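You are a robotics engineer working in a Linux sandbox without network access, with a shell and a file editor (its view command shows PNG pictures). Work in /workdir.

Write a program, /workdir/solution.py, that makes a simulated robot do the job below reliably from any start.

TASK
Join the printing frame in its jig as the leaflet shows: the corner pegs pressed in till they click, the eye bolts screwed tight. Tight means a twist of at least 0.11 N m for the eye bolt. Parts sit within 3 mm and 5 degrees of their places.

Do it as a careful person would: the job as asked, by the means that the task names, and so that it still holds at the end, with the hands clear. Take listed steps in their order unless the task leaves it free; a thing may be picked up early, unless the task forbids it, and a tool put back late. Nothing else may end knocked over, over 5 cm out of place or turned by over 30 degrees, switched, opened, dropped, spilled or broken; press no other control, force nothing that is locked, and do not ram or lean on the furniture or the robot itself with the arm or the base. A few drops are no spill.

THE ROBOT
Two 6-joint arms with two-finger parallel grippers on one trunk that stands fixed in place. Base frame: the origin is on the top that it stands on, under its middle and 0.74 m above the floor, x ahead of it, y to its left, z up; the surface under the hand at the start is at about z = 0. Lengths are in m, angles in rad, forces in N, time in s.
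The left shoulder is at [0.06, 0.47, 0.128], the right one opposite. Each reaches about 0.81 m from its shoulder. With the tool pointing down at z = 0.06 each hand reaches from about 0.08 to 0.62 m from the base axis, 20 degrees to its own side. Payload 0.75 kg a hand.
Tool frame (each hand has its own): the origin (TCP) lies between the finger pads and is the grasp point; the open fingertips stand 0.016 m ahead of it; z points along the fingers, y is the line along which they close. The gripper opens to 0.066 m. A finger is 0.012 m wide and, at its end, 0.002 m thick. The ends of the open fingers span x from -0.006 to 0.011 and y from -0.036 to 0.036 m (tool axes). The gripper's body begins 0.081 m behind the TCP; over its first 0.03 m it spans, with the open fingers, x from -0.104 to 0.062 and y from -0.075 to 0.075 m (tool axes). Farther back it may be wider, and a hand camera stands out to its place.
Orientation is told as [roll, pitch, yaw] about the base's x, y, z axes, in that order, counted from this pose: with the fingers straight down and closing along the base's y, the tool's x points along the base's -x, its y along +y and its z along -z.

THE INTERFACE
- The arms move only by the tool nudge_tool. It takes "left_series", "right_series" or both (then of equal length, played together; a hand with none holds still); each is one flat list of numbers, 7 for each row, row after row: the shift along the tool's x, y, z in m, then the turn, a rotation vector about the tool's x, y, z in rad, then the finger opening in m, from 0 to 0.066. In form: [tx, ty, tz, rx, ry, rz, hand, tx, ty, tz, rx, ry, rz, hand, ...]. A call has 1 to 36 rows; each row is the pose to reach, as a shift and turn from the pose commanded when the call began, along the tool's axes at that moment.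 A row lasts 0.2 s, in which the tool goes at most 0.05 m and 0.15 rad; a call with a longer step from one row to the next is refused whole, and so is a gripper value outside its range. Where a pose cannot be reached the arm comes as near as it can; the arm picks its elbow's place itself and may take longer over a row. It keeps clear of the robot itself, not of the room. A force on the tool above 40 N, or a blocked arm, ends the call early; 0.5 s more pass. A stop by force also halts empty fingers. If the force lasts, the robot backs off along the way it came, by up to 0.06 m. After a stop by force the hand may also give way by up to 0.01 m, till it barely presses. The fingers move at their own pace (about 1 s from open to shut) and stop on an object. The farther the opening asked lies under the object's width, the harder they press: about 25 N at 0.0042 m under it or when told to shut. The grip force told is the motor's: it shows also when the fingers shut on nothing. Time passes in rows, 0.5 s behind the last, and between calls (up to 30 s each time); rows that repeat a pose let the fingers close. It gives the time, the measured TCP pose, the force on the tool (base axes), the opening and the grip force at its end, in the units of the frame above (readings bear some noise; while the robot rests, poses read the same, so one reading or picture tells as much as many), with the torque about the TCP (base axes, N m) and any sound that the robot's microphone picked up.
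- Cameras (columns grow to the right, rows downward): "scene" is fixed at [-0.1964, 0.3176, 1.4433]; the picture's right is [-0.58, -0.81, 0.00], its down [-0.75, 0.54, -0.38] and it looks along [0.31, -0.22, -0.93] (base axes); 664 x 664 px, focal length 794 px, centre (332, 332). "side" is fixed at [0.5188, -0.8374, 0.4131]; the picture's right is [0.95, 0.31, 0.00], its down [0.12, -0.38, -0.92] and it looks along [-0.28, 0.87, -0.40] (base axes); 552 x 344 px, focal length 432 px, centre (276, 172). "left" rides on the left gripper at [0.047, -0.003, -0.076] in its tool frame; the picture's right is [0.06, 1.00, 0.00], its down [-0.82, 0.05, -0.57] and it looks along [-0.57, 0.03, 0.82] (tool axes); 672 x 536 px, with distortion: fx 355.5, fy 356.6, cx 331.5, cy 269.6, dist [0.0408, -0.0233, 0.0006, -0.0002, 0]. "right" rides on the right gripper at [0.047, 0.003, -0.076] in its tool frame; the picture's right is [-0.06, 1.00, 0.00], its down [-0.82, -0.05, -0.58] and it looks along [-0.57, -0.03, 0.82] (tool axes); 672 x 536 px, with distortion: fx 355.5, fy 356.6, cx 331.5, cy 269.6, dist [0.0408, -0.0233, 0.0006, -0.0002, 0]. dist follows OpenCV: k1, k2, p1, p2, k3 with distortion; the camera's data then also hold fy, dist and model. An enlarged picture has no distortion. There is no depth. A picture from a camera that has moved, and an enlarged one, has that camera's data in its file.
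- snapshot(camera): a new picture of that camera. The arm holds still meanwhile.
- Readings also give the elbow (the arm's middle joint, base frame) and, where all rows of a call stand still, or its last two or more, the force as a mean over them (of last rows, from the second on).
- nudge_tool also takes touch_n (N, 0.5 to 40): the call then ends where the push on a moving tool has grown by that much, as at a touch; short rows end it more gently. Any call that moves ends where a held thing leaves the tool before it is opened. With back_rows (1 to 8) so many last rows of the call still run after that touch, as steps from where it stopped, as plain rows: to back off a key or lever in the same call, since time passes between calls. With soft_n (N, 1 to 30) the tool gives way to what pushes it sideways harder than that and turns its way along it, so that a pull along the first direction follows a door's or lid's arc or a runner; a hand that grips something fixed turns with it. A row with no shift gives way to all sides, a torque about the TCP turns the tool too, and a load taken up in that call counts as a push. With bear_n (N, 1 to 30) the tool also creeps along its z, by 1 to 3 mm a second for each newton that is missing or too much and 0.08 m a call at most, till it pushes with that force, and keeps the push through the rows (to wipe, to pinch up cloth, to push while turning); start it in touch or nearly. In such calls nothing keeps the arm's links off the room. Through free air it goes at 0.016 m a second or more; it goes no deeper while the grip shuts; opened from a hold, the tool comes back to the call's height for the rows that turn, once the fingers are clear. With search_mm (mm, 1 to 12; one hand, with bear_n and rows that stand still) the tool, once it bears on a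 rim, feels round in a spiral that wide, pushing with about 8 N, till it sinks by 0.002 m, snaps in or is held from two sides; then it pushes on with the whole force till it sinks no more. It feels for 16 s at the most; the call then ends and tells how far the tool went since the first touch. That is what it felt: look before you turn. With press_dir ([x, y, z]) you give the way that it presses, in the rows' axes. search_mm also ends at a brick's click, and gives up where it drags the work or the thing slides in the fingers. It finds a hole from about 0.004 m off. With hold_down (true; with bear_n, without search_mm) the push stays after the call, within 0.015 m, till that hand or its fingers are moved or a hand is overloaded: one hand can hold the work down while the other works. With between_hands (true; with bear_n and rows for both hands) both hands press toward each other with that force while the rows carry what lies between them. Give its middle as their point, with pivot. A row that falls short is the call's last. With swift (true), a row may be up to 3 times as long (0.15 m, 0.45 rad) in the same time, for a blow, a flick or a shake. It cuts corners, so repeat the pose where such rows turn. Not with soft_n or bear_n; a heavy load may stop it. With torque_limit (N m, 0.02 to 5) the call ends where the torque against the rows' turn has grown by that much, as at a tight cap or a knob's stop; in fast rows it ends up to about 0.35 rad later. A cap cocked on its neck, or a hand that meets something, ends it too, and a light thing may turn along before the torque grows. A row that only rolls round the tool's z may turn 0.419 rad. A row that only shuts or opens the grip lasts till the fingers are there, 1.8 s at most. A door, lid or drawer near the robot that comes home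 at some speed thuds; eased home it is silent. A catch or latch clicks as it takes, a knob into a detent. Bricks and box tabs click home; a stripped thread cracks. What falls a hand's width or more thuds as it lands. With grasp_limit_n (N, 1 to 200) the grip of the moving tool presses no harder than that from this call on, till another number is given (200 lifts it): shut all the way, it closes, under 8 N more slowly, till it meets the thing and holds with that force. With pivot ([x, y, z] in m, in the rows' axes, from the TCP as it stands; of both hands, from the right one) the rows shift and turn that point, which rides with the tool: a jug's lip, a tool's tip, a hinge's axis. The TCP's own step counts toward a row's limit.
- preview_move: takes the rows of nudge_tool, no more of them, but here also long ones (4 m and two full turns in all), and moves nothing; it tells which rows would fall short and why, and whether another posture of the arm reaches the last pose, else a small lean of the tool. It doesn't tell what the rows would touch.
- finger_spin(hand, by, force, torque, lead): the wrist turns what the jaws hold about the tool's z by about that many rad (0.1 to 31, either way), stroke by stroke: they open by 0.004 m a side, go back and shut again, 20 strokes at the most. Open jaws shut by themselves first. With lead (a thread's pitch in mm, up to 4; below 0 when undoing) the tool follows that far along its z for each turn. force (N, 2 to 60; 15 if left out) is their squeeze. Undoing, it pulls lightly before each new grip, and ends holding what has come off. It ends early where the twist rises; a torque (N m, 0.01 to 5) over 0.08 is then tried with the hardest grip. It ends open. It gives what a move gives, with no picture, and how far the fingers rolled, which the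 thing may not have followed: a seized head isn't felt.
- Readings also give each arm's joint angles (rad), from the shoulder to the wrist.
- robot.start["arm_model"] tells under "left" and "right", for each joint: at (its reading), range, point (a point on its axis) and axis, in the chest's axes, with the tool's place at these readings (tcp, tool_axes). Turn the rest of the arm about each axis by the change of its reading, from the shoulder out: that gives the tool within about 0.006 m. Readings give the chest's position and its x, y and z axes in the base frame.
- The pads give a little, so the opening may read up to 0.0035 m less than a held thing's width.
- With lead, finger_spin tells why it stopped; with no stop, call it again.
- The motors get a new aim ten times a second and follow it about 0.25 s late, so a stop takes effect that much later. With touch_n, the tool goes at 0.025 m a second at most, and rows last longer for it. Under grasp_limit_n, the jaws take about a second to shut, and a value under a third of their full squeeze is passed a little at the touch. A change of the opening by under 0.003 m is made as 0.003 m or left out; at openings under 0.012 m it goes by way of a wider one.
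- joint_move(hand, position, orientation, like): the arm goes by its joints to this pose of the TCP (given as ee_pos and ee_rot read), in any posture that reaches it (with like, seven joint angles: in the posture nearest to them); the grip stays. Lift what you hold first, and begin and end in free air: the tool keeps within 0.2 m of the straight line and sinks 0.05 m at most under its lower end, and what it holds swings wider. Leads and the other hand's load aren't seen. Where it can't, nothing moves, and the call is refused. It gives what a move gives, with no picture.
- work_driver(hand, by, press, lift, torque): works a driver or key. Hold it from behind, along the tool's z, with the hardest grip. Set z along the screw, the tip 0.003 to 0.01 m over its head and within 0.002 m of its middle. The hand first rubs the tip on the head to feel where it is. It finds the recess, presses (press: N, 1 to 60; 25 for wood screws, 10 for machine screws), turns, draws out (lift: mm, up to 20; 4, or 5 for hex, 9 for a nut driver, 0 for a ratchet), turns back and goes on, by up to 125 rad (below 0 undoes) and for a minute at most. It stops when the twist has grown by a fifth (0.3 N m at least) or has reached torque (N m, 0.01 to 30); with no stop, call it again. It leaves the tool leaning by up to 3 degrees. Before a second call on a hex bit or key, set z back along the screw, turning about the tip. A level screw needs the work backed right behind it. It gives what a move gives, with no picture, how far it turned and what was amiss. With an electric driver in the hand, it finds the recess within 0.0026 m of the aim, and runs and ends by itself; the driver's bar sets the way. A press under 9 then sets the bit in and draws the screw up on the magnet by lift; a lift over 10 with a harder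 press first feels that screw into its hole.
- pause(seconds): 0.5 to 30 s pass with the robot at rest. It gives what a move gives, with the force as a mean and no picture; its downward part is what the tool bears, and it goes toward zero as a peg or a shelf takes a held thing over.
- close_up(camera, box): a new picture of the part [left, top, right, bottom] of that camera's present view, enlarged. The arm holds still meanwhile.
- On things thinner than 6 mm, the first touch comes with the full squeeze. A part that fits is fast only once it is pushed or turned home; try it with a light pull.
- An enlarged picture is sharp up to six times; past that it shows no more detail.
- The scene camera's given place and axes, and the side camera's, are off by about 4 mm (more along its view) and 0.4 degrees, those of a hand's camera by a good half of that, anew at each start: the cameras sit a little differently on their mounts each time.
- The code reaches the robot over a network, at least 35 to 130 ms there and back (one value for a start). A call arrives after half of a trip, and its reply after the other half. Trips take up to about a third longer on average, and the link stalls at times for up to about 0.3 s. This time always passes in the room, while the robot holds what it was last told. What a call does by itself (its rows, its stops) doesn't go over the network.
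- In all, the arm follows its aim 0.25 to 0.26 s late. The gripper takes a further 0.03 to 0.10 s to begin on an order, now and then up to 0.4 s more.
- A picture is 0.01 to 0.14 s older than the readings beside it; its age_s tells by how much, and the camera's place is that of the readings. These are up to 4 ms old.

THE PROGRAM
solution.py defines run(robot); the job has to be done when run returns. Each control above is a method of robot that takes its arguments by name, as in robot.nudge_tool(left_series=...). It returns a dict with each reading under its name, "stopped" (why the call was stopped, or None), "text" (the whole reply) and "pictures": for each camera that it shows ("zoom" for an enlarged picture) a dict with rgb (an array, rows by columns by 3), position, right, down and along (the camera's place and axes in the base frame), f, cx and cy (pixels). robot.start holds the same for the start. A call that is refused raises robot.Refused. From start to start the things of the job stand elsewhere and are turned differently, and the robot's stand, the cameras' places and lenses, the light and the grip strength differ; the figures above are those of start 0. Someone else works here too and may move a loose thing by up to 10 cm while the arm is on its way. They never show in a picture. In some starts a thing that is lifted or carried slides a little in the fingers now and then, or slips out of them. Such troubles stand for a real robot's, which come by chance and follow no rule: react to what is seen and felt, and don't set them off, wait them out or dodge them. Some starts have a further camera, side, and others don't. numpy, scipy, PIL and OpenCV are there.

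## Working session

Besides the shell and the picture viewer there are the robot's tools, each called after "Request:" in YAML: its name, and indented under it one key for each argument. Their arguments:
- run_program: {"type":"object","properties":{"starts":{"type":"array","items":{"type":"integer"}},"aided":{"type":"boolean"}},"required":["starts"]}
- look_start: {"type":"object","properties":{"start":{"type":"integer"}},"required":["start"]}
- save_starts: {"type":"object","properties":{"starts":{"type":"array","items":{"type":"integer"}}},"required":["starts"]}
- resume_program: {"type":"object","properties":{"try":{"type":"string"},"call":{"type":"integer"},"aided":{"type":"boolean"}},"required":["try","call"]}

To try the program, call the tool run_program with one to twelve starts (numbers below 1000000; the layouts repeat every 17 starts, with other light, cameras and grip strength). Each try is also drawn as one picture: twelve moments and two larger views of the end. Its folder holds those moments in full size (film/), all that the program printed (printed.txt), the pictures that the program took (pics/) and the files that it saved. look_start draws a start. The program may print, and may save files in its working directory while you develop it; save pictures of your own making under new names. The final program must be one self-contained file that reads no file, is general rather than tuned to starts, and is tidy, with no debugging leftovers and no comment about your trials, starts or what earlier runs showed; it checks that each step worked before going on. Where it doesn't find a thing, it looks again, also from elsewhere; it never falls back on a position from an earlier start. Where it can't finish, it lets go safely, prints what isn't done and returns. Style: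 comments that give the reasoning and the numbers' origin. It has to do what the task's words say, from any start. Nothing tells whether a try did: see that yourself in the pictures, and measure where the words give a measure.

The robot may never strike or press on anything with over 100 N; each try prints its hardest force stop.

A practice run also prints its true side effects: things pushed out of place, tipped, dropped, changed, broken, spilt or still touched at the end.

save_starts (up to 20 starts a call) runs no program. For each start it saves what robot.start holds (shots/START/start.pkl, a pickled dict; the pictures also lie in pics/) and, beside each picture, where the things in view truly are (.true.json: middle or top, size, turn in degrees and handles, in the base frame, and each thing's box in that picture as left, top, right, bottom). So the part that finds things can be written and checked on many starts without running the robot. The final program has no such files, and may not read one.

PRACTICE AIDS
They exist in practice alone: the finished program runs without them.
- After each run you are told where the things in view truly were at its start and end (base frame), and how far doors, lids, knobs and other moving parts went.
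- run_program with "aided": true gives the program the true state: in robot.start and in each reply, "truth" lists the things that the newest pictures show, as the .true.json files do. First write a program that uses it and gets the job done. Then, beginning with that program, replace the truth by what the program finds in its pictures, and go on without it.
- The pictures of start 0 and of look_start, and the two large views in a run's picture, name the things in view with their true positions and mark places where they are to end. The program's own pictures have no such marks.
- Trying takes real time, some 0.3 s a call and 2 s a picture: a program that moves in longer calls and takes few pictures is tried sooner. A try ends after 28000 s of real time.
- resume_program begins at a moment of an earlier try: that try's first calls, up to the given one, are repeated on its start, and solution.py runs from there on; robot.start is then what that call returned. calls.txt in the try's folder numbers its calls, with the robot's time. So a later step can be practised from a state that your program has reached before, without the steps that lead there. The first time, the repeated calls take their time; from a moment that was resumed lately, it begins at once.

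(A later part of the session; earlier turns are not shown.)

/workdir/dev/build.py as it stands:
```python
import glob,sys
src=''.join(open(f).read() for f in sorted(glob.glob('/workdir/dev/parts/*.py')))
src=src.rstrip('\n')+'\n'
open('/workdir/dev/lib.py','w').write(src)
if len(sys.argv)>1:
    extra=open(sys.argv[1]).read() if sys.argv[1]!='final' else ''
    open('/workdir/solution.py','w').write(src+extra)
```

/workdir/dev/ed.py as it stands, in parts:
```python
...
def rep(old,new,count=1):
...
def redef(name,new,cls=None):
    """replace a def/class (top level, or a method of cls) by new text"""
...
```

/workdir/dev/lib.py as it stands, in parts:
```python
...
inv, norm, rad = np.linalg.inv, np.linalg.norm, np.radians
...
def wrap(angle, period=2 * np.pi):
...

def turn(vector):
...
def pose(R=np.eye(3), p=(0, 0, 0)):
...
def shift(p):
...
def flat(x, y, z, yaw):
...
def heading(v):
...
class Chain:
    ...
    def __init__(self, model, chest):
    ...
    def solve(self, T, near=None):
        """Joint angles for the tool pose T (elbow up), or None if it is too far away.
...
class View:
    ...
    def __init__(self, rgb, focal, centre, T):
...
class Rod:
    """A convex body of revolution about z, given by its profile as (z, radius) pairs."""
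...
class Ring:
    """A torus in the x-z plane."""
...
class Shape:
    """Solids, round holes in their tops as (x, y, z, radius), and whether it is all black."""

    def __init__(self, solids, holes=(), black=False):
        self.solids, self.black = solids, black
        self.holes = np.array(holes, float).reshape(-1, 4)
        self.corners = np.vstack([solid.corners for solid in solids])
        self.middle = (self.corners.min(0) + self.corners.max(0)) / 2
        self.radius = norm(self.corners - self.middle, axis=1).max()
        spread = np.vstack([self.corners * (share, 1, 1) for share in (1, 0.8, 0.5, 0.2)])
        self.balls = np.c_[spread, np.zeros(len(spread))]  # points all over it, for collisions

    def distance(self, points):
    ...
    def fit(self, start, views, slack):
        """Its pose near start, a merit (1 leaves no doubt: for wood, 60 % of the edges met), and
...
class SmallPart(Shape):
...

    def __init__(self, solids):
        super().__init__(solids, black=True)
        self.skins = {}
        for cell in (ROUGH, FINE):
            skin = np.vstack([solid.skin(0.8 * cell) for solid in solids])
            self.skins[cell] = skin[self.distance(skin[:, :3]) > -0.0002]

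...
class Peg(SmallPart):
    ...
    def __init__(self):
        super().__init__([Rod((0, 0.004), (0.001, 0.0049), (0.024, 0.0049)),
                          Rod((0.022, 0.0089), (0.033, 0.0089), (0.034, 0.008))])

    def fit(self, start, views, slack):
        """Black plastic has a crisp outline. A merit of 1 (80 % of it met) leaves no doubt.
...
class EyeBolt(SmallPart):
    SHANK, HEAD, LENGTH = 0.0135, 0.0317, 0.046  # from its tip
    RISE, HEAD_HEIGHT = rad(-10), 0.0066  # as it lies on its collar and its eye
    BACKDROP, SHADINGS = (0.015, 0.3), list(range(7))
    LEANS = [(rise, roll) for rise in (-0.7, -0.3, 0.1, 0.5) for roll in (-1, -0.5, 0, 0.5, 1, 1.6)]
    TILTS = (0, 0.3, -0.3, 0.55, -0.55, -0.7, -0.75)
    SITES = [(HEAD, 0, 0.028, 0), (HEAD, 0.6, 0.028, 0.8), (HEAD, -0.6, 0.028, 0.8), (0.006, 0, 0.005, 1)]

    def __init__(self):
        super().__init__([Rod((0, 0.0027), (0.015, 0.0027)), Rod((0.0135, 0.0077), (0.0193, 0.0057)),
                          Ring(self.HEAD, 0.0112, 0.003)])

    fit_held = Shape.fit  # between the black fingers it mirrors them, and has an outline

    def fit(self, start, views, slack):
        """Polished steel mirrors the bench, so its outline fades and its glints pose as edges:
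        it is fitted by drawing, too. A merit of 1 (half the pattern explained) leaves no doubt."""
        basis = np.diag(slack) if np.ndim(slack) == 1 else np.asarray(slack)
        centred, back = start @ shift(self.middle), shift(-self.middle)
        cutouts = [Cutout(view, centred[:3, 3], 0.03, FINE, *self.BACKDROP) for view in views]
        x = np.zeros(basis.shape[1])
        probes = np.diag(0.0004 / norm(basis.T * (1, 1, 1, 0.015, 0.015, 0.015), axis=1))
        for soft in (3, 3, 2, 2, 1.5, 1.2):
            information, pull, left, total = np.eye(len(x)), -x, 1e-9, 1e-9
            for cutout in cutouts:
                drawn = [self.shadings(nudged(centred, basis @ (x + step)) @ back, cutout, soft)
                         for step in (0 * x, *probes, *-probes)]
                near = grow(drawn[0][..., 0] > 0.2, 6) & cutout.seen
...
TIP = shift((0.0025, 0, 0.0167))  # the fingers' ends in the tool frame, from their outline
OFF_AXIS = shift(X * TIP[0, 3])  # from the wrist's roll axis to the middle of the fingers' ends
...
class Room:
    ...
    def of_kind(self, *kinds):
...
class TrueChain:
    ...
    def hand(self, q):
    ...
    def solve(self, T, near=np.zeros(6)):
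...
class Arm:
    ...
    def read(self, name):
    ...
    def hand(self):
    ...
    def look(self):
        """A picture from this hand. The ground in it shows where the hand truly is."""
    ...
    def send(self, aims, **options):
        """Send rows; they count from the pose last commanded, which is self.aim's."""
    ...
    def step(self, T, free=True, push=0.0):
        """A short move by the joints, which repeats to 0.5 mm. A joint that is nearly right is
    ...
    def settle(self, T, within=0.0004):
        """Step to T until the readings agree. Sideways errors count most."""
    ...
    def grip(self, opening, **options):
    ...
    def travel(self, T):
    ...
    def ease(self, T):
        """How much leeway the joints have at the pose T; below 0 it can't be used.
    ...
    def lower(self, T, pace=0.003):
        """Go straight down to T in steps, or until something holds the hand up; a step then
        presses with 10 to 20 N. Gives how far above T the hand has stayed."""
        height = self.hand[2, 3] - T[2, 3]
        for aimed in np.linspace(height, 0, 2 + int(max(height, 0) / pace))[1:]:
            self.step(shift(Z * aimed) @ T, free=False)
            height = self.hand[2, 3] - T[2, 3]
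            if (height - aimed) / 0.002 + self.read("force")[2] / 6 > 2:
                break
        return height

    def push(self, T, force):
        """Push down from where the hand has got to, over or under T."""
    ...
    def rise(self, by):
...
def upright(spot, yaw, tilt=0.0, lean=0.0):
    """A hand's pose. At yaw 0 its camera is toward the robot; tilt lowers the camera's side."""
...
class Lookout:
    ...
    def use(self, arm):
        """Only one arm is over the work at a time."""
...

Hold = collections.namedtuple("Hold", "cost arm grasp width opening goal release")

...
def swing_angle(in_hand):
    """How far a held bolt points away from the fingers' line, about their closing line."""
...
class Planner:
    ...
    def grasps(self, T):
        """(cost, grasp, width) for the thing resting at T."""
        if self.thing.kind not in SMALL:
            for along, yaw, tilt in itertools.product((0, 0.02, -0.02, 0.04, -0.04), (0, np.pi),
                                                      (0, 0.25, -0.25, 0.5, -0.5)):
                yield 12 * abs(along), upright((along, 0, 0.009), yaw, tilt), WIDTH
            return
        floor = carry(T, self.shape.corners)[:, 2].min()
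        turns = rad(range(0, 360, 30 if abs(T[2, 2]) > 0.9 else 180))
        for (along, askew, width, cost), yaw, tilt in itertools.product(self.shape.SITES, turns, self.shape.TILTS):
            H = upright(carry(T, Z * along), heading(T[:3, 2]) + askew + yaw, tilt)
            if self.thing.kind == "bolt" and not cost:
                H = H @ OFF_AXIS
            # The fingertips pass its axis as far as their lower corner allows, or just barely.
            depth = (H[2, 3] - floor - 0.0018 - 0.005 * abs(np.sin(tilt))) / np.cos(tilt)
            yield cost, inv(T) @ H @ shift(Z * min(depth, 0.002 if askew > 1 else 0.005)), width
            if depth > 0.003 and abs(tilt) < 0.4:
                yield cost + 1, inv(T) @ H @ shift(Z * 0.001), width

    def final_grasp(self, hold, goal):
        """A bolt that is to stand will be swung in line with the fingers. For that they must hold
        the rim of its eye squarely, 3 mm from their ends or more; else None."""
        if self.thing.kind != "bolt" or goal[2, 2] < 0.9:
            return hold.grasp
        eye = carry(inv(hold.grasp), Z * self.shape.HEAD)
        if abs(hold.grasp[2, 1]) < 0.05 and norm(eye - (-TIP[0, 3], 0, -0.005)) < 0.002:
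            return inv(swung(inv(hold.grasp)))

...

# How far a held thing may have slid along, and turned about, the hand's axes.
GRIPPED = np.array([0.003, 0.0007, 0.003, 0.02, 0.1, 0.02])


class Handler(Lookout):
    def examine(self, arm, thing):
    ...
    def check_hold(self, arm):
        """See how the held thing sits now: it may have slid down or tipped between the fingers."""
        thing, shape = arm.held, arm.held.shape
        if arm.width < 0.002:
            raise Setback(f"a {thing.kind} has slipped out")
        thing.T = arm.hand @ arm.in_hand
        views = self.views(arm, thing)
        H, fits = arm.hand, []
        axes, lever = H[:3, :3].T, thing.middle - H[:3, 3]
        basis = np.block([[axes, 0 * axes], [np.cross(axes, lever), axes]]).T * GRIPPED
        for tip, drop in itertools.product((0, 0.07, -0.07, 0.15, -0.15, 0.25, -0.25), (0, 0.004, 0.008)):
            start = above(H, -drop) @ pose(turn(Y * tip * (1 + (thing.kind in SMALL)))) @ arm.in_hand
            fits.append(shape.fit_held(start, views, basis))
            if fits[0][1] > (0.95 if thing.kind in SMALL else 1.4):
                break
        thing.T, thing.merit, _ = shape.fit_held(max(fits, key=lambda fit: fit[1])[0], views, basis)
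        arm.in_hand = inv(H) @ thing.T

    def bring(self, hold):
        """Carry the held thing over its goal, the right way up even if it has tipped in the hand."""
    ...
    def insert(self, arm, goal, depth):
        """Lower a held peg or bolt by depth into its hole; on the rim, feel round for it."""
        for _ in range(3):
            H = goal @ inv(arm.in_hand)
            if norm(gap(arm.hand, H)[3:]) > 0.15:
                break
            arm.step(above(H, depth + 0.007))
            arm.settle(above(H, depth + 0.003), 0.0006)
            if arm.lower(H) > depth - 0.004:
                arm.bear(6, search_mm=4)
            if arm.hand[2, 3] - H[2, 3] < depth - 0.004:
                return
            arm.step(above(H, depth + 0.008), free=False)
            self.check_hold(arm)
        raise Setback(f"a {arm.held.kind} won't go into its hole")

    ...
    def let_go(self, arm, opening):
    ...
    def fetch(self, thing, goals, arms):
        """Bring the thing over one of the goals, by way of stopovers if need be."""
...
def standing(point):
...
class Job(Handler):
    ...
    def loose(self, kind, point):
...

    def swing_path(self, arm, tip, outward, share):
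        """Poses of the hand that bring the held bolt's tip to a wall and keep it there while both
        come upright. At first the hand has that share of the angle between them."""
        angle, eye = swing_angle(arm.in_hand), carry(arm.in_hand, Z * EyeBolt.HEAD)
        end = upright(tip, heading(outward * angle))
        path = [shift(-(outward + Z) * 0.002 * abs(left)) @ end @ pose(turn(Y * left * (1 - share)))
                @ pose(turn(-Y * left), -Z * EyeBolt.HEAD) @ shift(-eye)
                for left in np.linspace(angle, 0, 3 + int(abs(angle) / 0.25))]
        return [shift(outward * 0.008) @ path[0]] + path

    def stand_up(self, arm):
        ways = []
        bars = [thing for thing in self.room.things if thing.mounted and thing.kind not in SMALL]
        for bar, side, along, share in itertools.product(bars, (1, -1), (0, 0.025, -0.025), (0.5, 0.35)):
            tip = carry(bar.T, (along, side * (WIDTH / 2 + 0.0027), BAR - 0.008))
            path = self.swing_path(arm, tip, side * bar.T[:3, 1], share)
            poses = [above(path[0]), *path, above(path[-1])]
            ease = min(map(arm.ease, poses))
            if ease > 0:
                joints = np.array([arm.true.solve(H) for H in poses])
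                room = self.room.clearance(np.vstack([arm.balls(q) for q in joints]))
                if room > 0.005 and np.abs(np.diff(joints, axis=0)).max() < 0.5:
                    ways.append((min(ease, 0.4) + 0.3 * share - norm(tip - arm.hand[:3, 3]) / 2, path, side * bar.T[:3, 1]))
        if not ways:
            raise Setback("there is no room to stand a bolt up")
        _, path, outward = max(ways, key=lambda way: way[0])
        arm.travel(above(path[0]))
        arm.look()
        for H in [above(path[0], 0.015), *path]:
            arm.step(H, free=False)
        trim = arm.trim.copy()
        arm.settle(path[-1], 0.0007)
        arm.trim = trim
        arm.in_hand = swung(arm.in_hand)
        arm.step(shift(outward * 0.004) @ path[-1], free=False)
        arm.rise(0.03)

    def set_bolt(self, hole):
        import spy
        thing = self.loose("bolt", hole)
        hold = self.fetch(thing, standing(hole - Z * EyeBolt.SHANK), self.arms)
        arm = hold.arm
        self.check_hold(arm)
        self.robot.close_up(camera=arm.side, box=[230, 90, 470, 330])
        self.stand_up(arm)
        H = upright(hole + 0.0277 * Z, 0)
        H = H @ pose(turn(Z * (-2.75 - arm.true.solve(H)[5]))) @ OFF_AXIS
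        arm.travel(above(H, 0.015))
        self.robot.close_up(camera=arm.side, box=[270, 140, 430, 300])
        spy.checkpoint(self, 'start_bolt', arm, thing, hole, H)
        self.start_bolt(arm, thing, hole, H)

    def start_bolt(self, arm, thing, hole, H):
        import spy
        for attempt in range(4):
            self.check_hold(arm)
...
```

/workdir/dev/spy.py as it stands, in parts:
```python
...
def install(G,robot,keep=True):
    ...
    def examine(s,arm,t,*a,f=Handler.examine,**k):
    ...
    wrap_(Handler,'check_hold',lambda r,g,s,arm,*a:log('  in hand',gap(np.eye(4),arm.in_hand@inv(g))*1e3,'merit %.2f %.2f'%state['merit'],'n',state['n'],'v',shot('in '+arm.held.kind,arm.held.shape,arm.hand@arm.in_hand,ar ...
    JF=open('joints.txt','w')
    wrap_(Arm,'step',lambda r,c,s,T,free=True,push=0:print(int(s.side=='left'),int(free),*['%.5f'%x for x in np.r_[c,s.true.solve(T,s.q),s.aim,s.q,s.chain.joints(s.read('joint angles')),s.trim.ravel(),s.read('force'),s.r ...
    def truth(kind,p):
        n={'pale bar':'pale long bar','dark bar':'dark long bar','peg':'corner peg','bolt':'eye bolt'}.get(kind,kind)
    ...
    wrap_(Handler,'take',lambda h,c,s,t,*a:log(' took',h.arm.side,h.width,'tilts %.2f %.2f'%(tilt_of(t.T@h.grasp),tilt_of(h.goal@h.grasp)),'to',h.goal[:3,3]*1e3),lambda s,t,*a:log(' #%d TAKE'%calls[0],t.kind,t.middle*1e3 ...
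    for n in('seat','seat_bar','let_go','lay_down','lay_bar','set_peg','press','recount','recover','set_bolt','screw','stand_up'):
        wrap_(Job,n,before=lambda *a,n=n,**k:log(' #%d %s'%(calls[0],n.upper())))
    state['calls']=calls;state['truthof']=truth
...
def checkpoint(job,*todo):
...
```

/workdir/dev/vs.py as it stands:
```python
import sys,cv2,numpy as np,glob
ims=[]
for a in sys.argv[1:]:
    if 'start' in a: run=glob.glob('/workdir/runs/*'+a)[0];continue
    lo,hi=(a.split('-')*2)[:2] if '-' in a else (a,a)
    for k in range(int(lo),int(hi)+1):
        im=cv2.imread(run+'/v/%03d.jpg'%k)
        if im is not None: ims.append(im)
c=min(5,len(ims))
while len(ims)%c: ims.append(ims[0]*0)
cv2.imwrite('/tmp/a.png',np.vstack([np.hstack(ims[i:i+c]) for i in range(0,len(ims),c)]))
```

View /tmp/a.png

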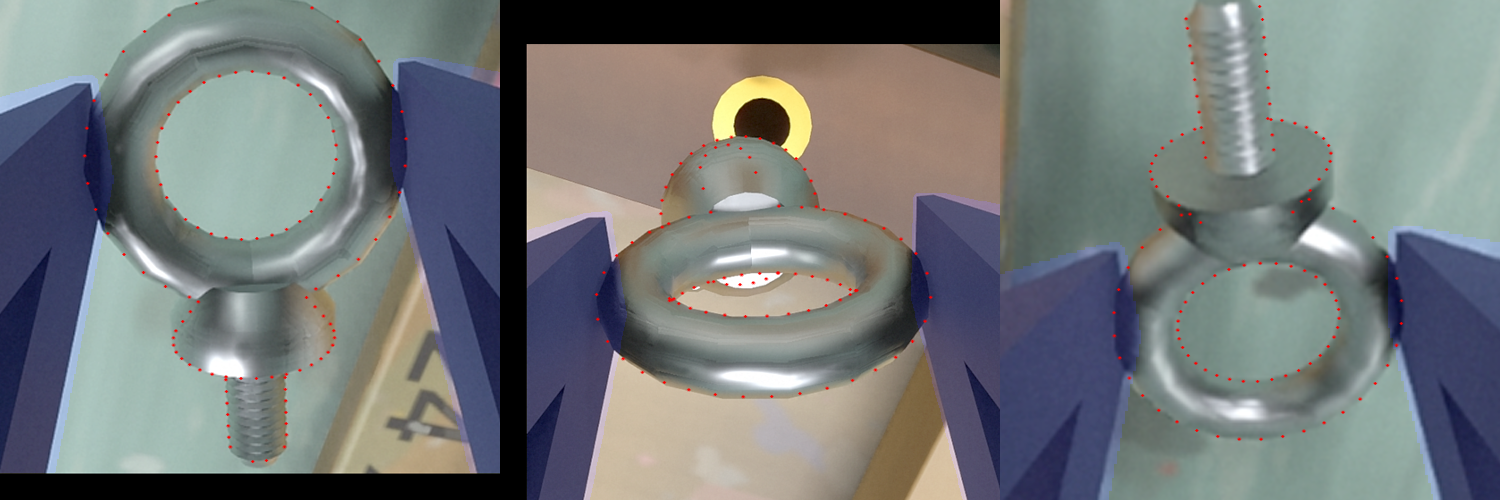

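```bash
cd /workdir/dev && cat > e_tmp.py <<'E'
from ed import *
rep('''Rod((0, 0.0027), (0.015, 0.0027)), Rod((0.0135, 0.0077), (0.0193, 0.0057)),
                          Ring(self.HEAD, 0.0112, 0.003)])''','''Rod((0, 0.0018), (0.0013, 0.0029), (0.015, 0.0029)),
                          Rod((self.SHANK, 0.0078), (0.0153, 0.0076), (0.0195, 0.0042)),
                          Ring(self.HEAD, 0.0112, 0.0031)], black=False)''')
rep('''(0.033, 0.0089), (0.034, 0.008))])''','''(0.033, 0.0089), (0.034, 0.008))], black=True)''')
rep('''    def __init__(self, solids):
        super().__init__(solids, black=True)''','''    def __init__(self, solids, black):
        super().__init__(solids, black=black)''')
rep('''            if self.thing.kind == "bolt" and not cost:
                H = H @ OFF_AXIS
''','')
rep('norm(eye - (-TIP[0, 3], 0, -0.005)) < 0.002','norm(eye + 0.005 * Z) < 0.002')
redef('swung','''
def swung(in_hand, angle=SWUNG):
    """The held bolt turned to that angle about the two spots that the fingers pinch."""
    in_hand = in_hand @ flat(0, 0, EyeBolt.HEAD, np.pi * (in_hand[1, 0] < 0))
    return in_hand @ pose(turn(X * (angle - swing_angle(in_hand)))) @ shift(-Z * EyeBolt.HEAD)
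''')
rep('''Hold = collections''','''SWUNG = 0.45  # at this angle to the fingers a held bolt's tip shows past its collar
Hold = collections''')
redef('swing_path','''
    def swing_path(self, arm, tip, outward, lean):
        """Poses of the hand that bring the held bolt's tip to a wall, leaning by that much, and
        keep it there while the bolt comes upright."""
        excess = swing_angle(arm.in_hand) - SWUNG
        end = flat(*tip, heading(outward * excess) + np.pi / 2)
        path = [shift(-(outward + Z) * 0.003 * left) @ end @ pose(turn(X * left * np.clip(excess, -lean, lean)))
                @ inv(swung(arm.in_hand, SWUNG + left * excess))
                for left in np.linspace(1, 0, 3 + int(abs(excess) / 0.25))]
        return [shift(outward * 0.008) @ path[0]] + path
''','Job')
rep('for bar, side, along, share in itertools.product(bars, (1, -1), (0, 0.025, -0.025), (0.5, 0.35)):','for bar, side, along, lean in itertools.product(bars, (1, -1), (0, 0.025, -0.025), (0.7, 0.85, 1.0)):')
rep('side * bar.T[:3, 1], share)','side * bar.T[:3, 1], lean)')
rep('+ 0.3 * share -','- 0.3 * lean -')
rep('''# How far a held thing may have slid along, and turned about, the hand's axes.
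GRIPPED = np.array([0.003, 0.0007, 0.003, 0.02, 0.1, 0.02])


''','')
rep('''and whether it is all black."""
''','''and whether it is all black."""
    # How far it may have slid along, and turned about, the axes of a hand that holds it.
    GRIPPED = (0.003, 0.0007, 0.003, 0.02, 0.1, 0.02)
''')
rep('''    BACKDROP, SHADINGS = (0.015, 0.3), list(range(7))
''','''    BACKDROP, SHADINGS = (0.015, 0.3), list(range(7))
    GRIPPED = (0.002, 0.0007, 0.0015, 0.06, 0.1, 0.06)
''')
rep('.T * GRIPPED','.T * shape.GRIPPED')
rep('''            if arm.lower(H) > depth - 0.004:
''','''            if arm.lower(H) > depth - 0.004 and arm.held.kind == "peg":
''')
redef('start_bolt','','Job')
redef('set_bolt','''
    def set_bolt(self, hole):
        import spy
        thing = self.loose("bolt", hole)
        hold = self.fetch(thing, standing(hole - 0.008 * Z), self.arms)
        arm = hold.arm
        self.check_hold(arm)
        self.stand_up(arm)
        self.bring(hold._replace(grasp=inv(arm.in_hand)))
        self.insert(arm, hold.goal, 0.008)
        arm.push(hold.goal @ inv(arm.in_hand), 3)
        self.let_go(arm, hold.release)
        thing.mounted = True
        self.examine(arm, thing)
        spy.log('   truth', spy.STATE['truthof']('bolt', thing.middle), thing.T[:3, 3] * 1e3, thing.T[:3, 2] * 1e3, spy.STATE['truthof']('dark bar', self.room.of_kind('dark bar')[0].middle))
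        spy.checkpoint(self, 'screw', thing, hole)
        self.screw(thing, hole)
''','Job')
redef('screw','''
    def screw(self, thing, hole):
        import spy
        arm = max(self.arms, key=lambda arm: arm.ease(upright(hole + 0.04 * Z, 0)))
        self.use(arm)

        def at(roll, z):
            H = upright(hole + Z * z, 0)
            return H @ pose(turn(Z * (roll - arm.true.solve(H @ OFF_AXIS)[5]))) @ OFF_AXIS

        def say(tag):
            spy.log('  ', tag, 'roll %.3f aim %.3f' % (arm.q[5], arm.aim[5]), ((arm.hand @ inv(OFF_AXIS))[:3, 3] - hole) * 1e3, 'F', arm.read('force'), 'M', arm.read('wrist_torque') * 100, 'w %.1f' % (arm.width * 1e3), 't', arm.reply['clock'])

        def roll(to, pace, **options):
            n = 2 + int(abs(to - arm.aim[5]) / pace)
            arm.send(np.linspace(arm.aim, np.r_[arm.aim[:5], to], n)[1:], **options)

        r = wrap(arm.true.solve(upright(hole, heading(thing.T[:3, 0])))[5] + np.pi / 2, np.pi) - np.pi / 2
        r = np.clip(r, -2.9, -0.24)
        z = EyeBolt.HEAD - 0.007 - 0.002
        arm.opening = 0.04
        arm.travel(at(r, z + 0.025))
        arm.look()
        arm.step(at(r, z + 0.01))
        for stroke in range(20):
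            arm.settle(at(r, z), 0.001)
            arm.grip(0)
            say('grip')
            for k in (1, 2, 3):
                arm.push(at(arm.q[5], 0), 2)
                roll(r + k * np.pi / 3, 0.1, torque_limit=0.1)
                say('turn')
                if arm.reply["stopped"]:
                    break
            z = arm.hand[2, 3] - hole[2]
            if arm.reply["stopped"]:
                r2 = arm.q[5]
                for k in range(1, 25):
                    arm.step(at(min(2.99, r2 + 0.02 * k), z), free=False)
                    say('tight')
                    if abs(arm.read('wrist_torque')[2]) > 0.3:
                        break
                if abs(arm.read('wrist_torque')[2]) > 0.15:
                    break
            arm.grip(0.04)
            arm.step(at(r, z), free=False)
            if stroke % 2 == 0:
                self.robot.snapshot(camera=arm.side)
                spy.log('   truth', spy.STATE['truthof']('bolt', hole))
        arm.grip(0.04)
        arm.rise(0.025)
        arm.look()
        spy.log('   truth', spy.STATE['truthof']('bolt', hole))
''','Job')
E
./py e_tmp.py; ./py build.py x_job.py; cat > ll <<'E'
#!/bin/bash
# ll PATTERN [n] : log of the newest run from PATTERN on
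sed -n "/$1/,\$p" $(ls -d /workdir/runs/*${3:-} | tail -1)/log.txt | grep -v -e innov -e 'TEXT#[0-9]* *$' -e '#[0-9]* push' -e ' step ' | sed 's/  */ /g' | cut -c1-200 | head -${2:-100}
E
chmod +x ll
```

```text
(no output)
```

Request:
resume_program:
  try: "023_start9"
  call: 426
  aided: true

```text
start 9: the program ran to its end; ended at 596 s after 99 calls; force stops 0; side effects: none; picture: runs/027_start9/film.png
truly, at the start (base frame, m): pale long bar middle [0.118, 0.153, 0.012], turned -6.0 degrees; dark long bar middle [0.307, 0.26, 0.012], turned 0.0 degrees; short bar middle [0.508, -0.348, 0.012], turned 36.0 degrees; short bar middle [0.221, -0.297, 0.012], turned 169.0 degrees; corner peg middle [0.118, -0.206, 0.008], turned -72.0 degrees; corner peg middle [0.159, -0.35, 0.008], turned -136.0 degrees; corner peg middle [0.359, -0.28, 0.008], turned 0.0 degrees; corner peg middle [0.392, -0.504, 0.008], turned -31.0 degrees; eye bolt middle [0.173, 0.364, 0.007], turned -78.0 degrees; eye bolt middle [0.423, 0.048, 0.007], turned -52.0 degrees; frame leaflet middle [0.576, 0.049, 0.133], turned -94.0 degrees; peg holder middle [0.285, -0.42, 0.015], turned -90.0 degrees; eye bolt holder middle [0.285, 0.32, 0.012], turned -90.0 degrees
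truly, at the end (base frame, m): pale long bar middle [0.21, -0.051, 0.024], turned -90.0 degrees; dark long bar middle [0.36, -0.051, 0.024], turned 90.0 degrees; short bar middle [0.284, -0.156, 0.024], turned -90.0 degrees; short bar middle [0.285, 0.054, 0.024], turned 90.0 degrees; corner peg middle [0.21, 0.054, 0.031], turned -52.0 degrees; corner peg middle [0.36, -0.156, 0.031], turned 143.0 degrees; corner peg middle [0.36, 0.054, 0.031], turned 172.0 degrees; corner peg middle [0.209, -0.156, 0.031], turned 131.0 degrees; eye bolt middle [0.173, 0.364, 0.007], turned -78.0 degrees; eye bolt middle [0.36, -0.101, 0.052], turned 15.0 degrees; peg holder middle [0.285, -0.42, 0.015], turned -90.0 degrees; frame leaflet middle [0.576, 0.049, 0.133], turned -94.0 degrees; lid middle [0.62, -0.66, 0.081], turned -80.0 degrees; empty brown ink tub middle [0.62, -0.66, 0.041], turned -80.0 degrees; eye bolt holder middle [0.285, 0.32, 0.012], turned -90.0 degrees
/workdir/runs/023_start9/ck_5.2476.pkl 5.2478
END Setback("a bolt isn't where it was") [99]
```

```bash
cd /workdir/dev && ./ll SET_BOLT 130
```

```text
 #0 SET_BOLT
 #0 TAKE bolt [416.2 54.9 8.3] cpu 1
 #2 travel left [409.4 49.4 47.4] tilt 0.00
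 examine bolt [ 0.7 0.1 -1.5 -48.7 46.5 -21.8] merit 1.17 1.00 n 2 v 1
 lower left -0.1
 #19 grip 0.0 -> 27.7 33.1 moved [-0.4 0.3 0. 2. 0.1 0. ]
 took left 0.028 tilts 0.07 0.00 to [403.1 125.3 12.2]
 #21 LAY_DOWN
 #21 travel left [430. 109.7 46.8] tilt 0.00
 lower left 0.1
 #30 LET_GO
 #31 grip 38.0 -> 37.5 0.1 moved [-1.1 0.3 -1.1 1.8 0.8 0.9]
 examine bolt [ 0. -0.1 -0.9 -29.2 -32.4 52.5] merit 0.99 1.00 n 1 v 2
 #36 TAKE bolt [422.4 114.1 6.8] cpu 4
 #36 travel left [430.3 110. 46.8] tilt 0.00
 examine bolt [ 0.1 -0.2 -0.3 -4.6 -2.8 -17.2] merit 1.17 1.00 n 1 v 3
 lower left 0.1
 #47 grip 0.0 -> 28.0 32.8 moved [ 1.2 -0.9 0.9 -1.8 -3.6 -0. ]
 took left 0.028 tilts 0.01 1.73 to [352.9 -93.6 28. ]
 in hand [ -0.3 0.1 -0.4 -71. 0.3 27.1] merit 1.35 0.92 n 2 v 4
 #51 STAND_UP
 #51 travel left [400.1 -19.1 93.6] tilt 1.03
 #72 travel left [353.4 -96.3 102.2] tilt 0.46
 in hand [ 0.3 0.1 -0.1 -27.3 44. -22. ] merit 1.52 0.88 n 2 v 5
 lower left 12.2
 in hand [ 0. 0. -0.1 5.2 1.7 6.7] merit 1.40 0.88 n 2 v 6
 lower left 0.8
 #93 LET_GO
 #94 grip 38.0 -> 38.1 0.1 moved [-2. 2.7 -7.6 17.7 10.5 -2.1]
 examine bolt [0. 0. 0. 0. 0. 0.] merit 0.37 1.00 n 7 v 7
Traceback (most recent call last):
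 File "solution.py", line 1975, in run
 getattr(job,todo[0])(*todo[1:])
 ~~~~~~~~~~~~~~~~~~~~^^^^^^^^^^^
 File "solution.py", line 1964, in bolts
 self.set_bolt(carry(dark.T, hole[:3]))
 ~~~~~~~~~~~~~^^^^^^^^^^^^^^^^^^^^^^^^^
 File "/workdir/dev/spy.py", line 30, in g
 r=f(*a,**k)
 File "solution.py", line 1892, in set_bolt
 self.examine(arm, thing)
 ~~~~~~~~~~~~^^^^^^^^^^^^
 File "/workdir/dev/spy.py", line 49, in examine
 try: return f(s,arm,t,*a,**k)
 ~^^^^^^^^^^^^^^^^
 File "solution.py", line 1629, in examine
 raise Setback(f"a {thing.kind} isn't where it was")
<run_path>.Setback: a bolt isn't where it was
```

```bash
cd /workdir/dev && sed -n '/STAND_UP/,/Traceback/p' ../runs/027_start9/log.txt | sed 's/  */ /g' | cut -c1-120; ./py vs.py 027_start9 3-7
```

```text
 #51 STAND_UP
 #51 travel left [400.1 -19.1 93.6] tilt 1.03
 #53 step l z93.6 [ 0.1 0.6 -2.2 1. 4.1 2.9] F [ 1.9 -3.5 -0.7] w28.0 
 innov left [ 0.2 0.8 0.2 -1.3 4.5 -1. ]
 #55 step l z63.6 [-0.7 0.6 -0.7 -3.1 2.6 1.5] F [-0.3 -1.9 0.7] w28.0 *
 #56 step l z48.6 [ 0.1 0.3 -0.3 -2.5 -0.2 4.6] F [ 0. -1.3 1.2] w28.0 *
 #57 step l z48.6 [ 0.5 1.4 -2. 2.4 2. 1.5] F [ 2.2 -4.3 -2.2] w28.0 *
 #58 step l z50.7 [ 3.7 2.4 -0.9 1.1 1.5 10.9] F [ 1.7 -0.9 -2.2] w28.0 *
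 #59 step l z52.5 [ 5.4 2.5 -0.9 4.1 -6. 7.3] F [ 1.6 0.6 -2. ] w28.0 *
 #60 step l z54.0 [ 5.5 2.8 -0.4 3.7 -5.9 10.4] F [ 0.8 -0.8 -2. ] w28.0 *
 #61 step l z55.2 [ 5.1 2.7 0.2 3.7 -2.1 7. ] F [ 1.9 -0.2 -1.8] w28.0 *
 #62 step l z56.2 [ 4.4 2.7 1.2 4.8 -2.8 6.7] F [ 1.3 -0.1 -2. ] w28.0 *
 #63 step l z56.8 [ 5.1 2.9 2. -5.3 -5.8 10.9] F [0.9 2.8 0.8] w28.0 *
 #64 step l z57.2 [ 5.4 3.1 1.8 -1.4 -4.8 11.7] F [ 0.5 4. -0.8] w28.0 *
 #65 step l z57.2 [ 4.7 2.1 1.6 -2.5 -0.6 8.4] F [0.8 1.5 0.5] w28.0 
 #66 step l z57.2 [ 4. 2.1 0.8 -2.5 -0.7 8.3] F [ 2.6 -2. 0.5] w28.0 
 #67 step l z57.2 [ 2.8 2.2 0.8 2.9 -0.4 7. ] F [ 0.9 0.2 -1.4] w28.0 
 #68 step l z57.2 [ 2.5 1.6 0.8 1.2 -0.3 4.1] F [ 2.3 -1.9 0.1] w28.0 
 #69 step l z57.2 [ 2.1 1.3 0.8 1.2 -0.4 4.1] F [ 1.5 -0.5 1. ] w28.0 
 #70 step l z57.2 [-0. 0.1 0.2 1.2 -0.3 -1. ] F [ 2.6 -2.1 1.1] w28.0 
 #71 step l z57.2 [-0.7 1.3 0.1 -0.4 0. -0.9] F [-1.3 2.7 0.5] w28.0 *
 #72 step l z87.2 [-0.2 0.6 -0.6 1.5 1.4 7. ] F [ 0.4 -0.5 -2.5] w28.0 *
 #72 travel left [353.4 -96.3 102.2] tilt 0.46
 #74 step l z102.2 [-0.1 0.1 -0.2 0.4 -3.4 -2.6] F [-1.9 3.1 -0.8] w28.0 
 innov left [-0.1 -0. 0.1 -1.1 -0.8 0.1]
 in hand [ 0.3 0.1 -0.1 -27.3 44. -22. ] merit 1.52 0.88 n 2 v 5
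 #77 step l z72.3 [ 0.6 1.4 -2.3 12.8 3.4 2.7] F [ 3.3 -5.6 -0.6] w28.0 
 #78 step l z68.3 [-0.4 1.1 -1.7 6.5 6.3 1.1] F [ 2.8 -5.7 -0.4] w28.0 
 #79 step l z68.3 [-0.4 0.7 -1.6 1.2 0.6 -6.1] F [ 1.5 -3.4 -0.7] w28.0 
 #80 step l z68.3 [-0.3 0.2 -0.6 -2.7 -0.6 -5.3] F [-0.9 1.9 -1.9] w28.0 
 #81 step l z65.1 [ 1.3 -1.5 4.4 -7. -4.5 4. ] F [ 0.3 -1.3 0.3] w28.0 *
 lower left 12.2
 #82 step l z73.3 [ 0.4 0. 0.6 -0.5 1.8 4.5] F [ 0.9 -1.3 -1.4] w28.0 *
 innov left [ 0. 0. -0.7 0.2 0.2 -0.4]
 in hand [ 0. 0. -0.1 5.2 1.7 6.7] merit 1.40 0.88 n 2 v 6
 #85 step l z72.2 [ 0.8 0. 0.3 -5. -3.1 0.7] F [ 3.7 -5. 0. ] w28.0 
 #86 step l z68.2 [-0.5 -1.5 3.7 -8. -4.1 -0.6] F [ 1.4 -0.8 -0.1] w28.0 
 #87 step l z68.2 [-0.2 0.7 -0.5 2.2 0.3 1.1] F [-1.1 2.6 -0.1] w28.0 
 #88 step l z68.2 [ 0.5 -0.1 -0.1 2.3 0.3 -0.6] F [-3.5 4. 0.3] w28.0 
 #89 step l z65.4 [ 0.3 -0. 0. -0.3 1.5 -1.3] F [ 3.4 -6. -0.7] w28.0 *
 #90 step l z62.7 [-0.5 -0.5 0.9 1. -2.6 -1.9] F [ 2.1 -2.1 1.2] w28.0 *
 #91 step l z59.9 [-0.3 -0.2 -0.3 0.3 -0.7 -1.5] F [-0.5 0.3 1. ] w28.0 *
 #92 step l z57.2 [ 0.5 -0.3 0.8 -1.7 -1.4 1.2] F [0.7 1. 2.7] w28.0 *
 lower left 0.8
 #93 push3 l z58.0 [ 0.3 -0.4 -0.2 -1.7 -1.4 1.1] F [ 1.4 -1.7 6.7] w28.0 *
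 #93 LET_GO
 #94 grip 38.0 -> 38.1 0.1 moved [-2. 2.7 -7.6 17.7 10.5 -2.1]
 #95 step l z58.2 [ 1. 1.1 -1. 6.9 -1. 0.9] F [ 0.1 -0.9 -2.2] w38.1 *
 #96 step l z70.2 [ 0.8 0.5 -0.1 4. 2. 2.1] F [ 0.7 -0.8 -1.8] w38.1 *
 #97 step l z95.2 [0.5 0.3 0. 3. 3. 6.2] F [ 1.1 -1.4 -1.7] w38.1 *
 innov left [ 0.1 -0.1 -0.2 -1.3 0.3 -0.2]
 examine bolt [0. 0. 0. 0. 0. 0.] merit 0.37 1.00 n 7 v 7
Traceback (most recent call last):
```

View /tmp/a.png

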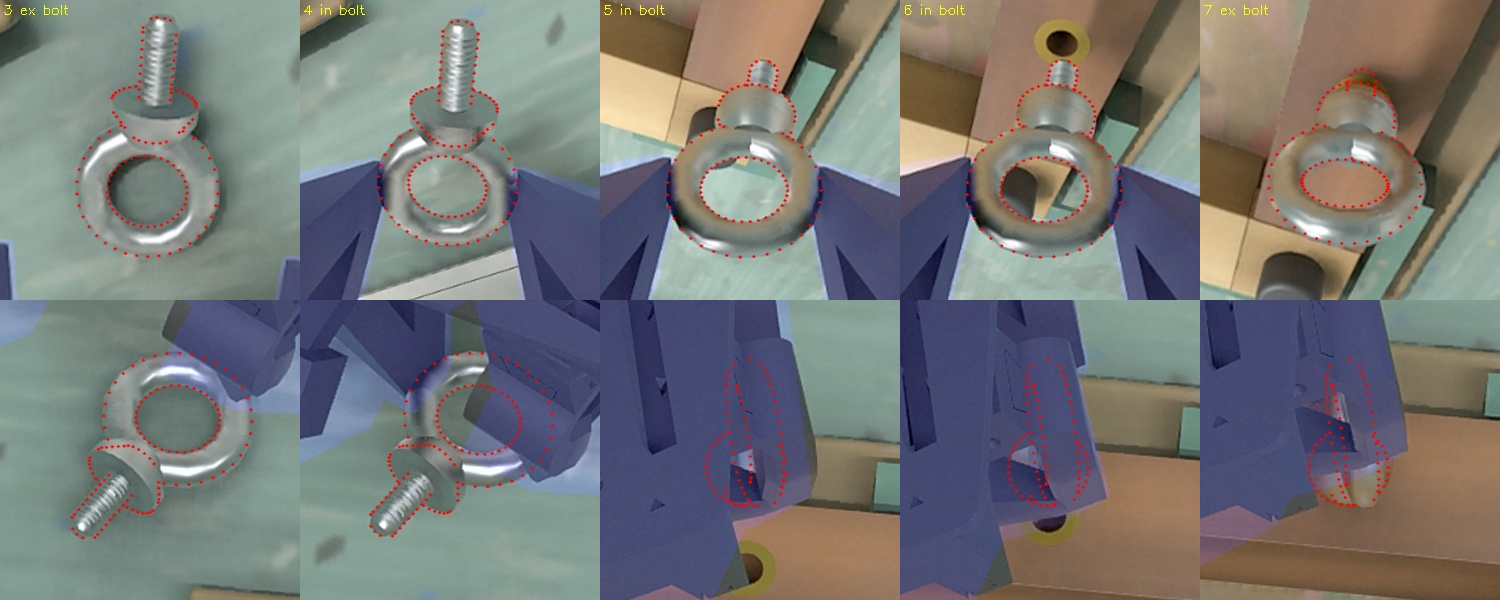

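```bash
cd /workdir/dev && cat > e_tmp.py <<'E'
from ed import *
rep('''explained) leaves no doubt."""
''','''explained) leaves no doubt."""
        if start[2, 2] > 0.9:
            return super().fit(start, views, slack)
''')
rep('''            if (height - aimed) / 0.002 + self.read("force")[2] / 6 > 2:''','''            if self.read("force")[2] > max(2.5, 12 - 3000 * (height - aimed)):''')
rep('''        arm.push(hold.goal @ inv(arm.in_hand), 3)
''','')
E
./py e_tmp.py; ./py build.py x_job.py
```

```text
(no output)
```

Request:
resume_program:
  try: "023_start9"
  call: 426
  aided: true

```text
start 9: the program ran to its end; ended at 1020 s after 412 calls; force stops 0; side effects: none; picture: runs/028_start9/film.png
truly, at the start (base frame, m): pale long bar middle [0.118, 0.153, 0.012], turned -6.0 degrees; dark long bar middle [0.307, 0.26, 0.012], turned 0.0 degrees; short bar middle [0.508, -0.348, 0.012], turned 36.0 degrees; short bar middle [0.221, -0.297, 0.012], turned 169.0 degrees; corner peg middle [0.118, -0.206, 0.008], turned -72.0 degrees; corner peg middle [0.159, -0.35, 0.008], turned -136.0 degrees; corner peg middle [0.359, -0.28, 0.008], turned 0.0 degrees; corner peg middle [0.392, -0.504, 0.008], turned -31.0 degrees; eye bolt middle [0.173, 0.364, 0.007], turned -78.0 degrees; eye bolt middle [0.423, 0.048, 0.007], turned -52.0 degrees; frame leaflet middle [0.576, 0.049, 0.133], turned -94.0 degrees; peg holder middle [0.285, -0.42, 0.015], turned -90.0 degrees; eye bolt holder middle [0.285, 0.32, 0.012], turned -90.0 degrees
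truly, at the end (base frame, m): pale long bar middle [0.21, -0.051, 0.024], turned -90.0 degrees; dark long bar middle [0.36, -0.051, 0.024], turned 90.0 degrees; short bar middle [0.284, -0.156, 0.024], turned -90.0 degrees; short bar middle [0.286, 0.054, 0.024], turned 90.0 degrees; corner peg middle [0.211, 0.054, 0.031], turned -52.0 degrees; corner peg middle [0.36, -0.156, 0.031], turned 142.0 degrees; corner peg middle [0.361, 0.054, 0.031], turned 172.0 degrees; corner peg middle [0.209, -0.156, 0.031], turned 130.0 degrees; eye bolt middle [0.361, -0.001, 0.051], turned 136.0 degrees; eye bolt middle [0.36, -0.101, 0.046], turned 14.0 degrees; frame leaflet middle [0.576, 0.049, 0.133], turned -94.0 degrees; peg holder middle [0.285, -0.42, 0.015], turned -90.0 degrees; eye bolt holder middle [0.285, 0.32, 0.012], turned -90.0 degrees; lid middle [0.62, -0.66, 0.081], turned -80.0 degrees; empty brown ink tub middle [0.62, -0.66, 0.041], turned -80.0 degrees
/workdir/runs/023_start9/ck_5.2476.pkl 5.2478
ck ('screw',) [92]
ck ('screw',) [377]
END Setback("the left arm can't reach there") [412]
```

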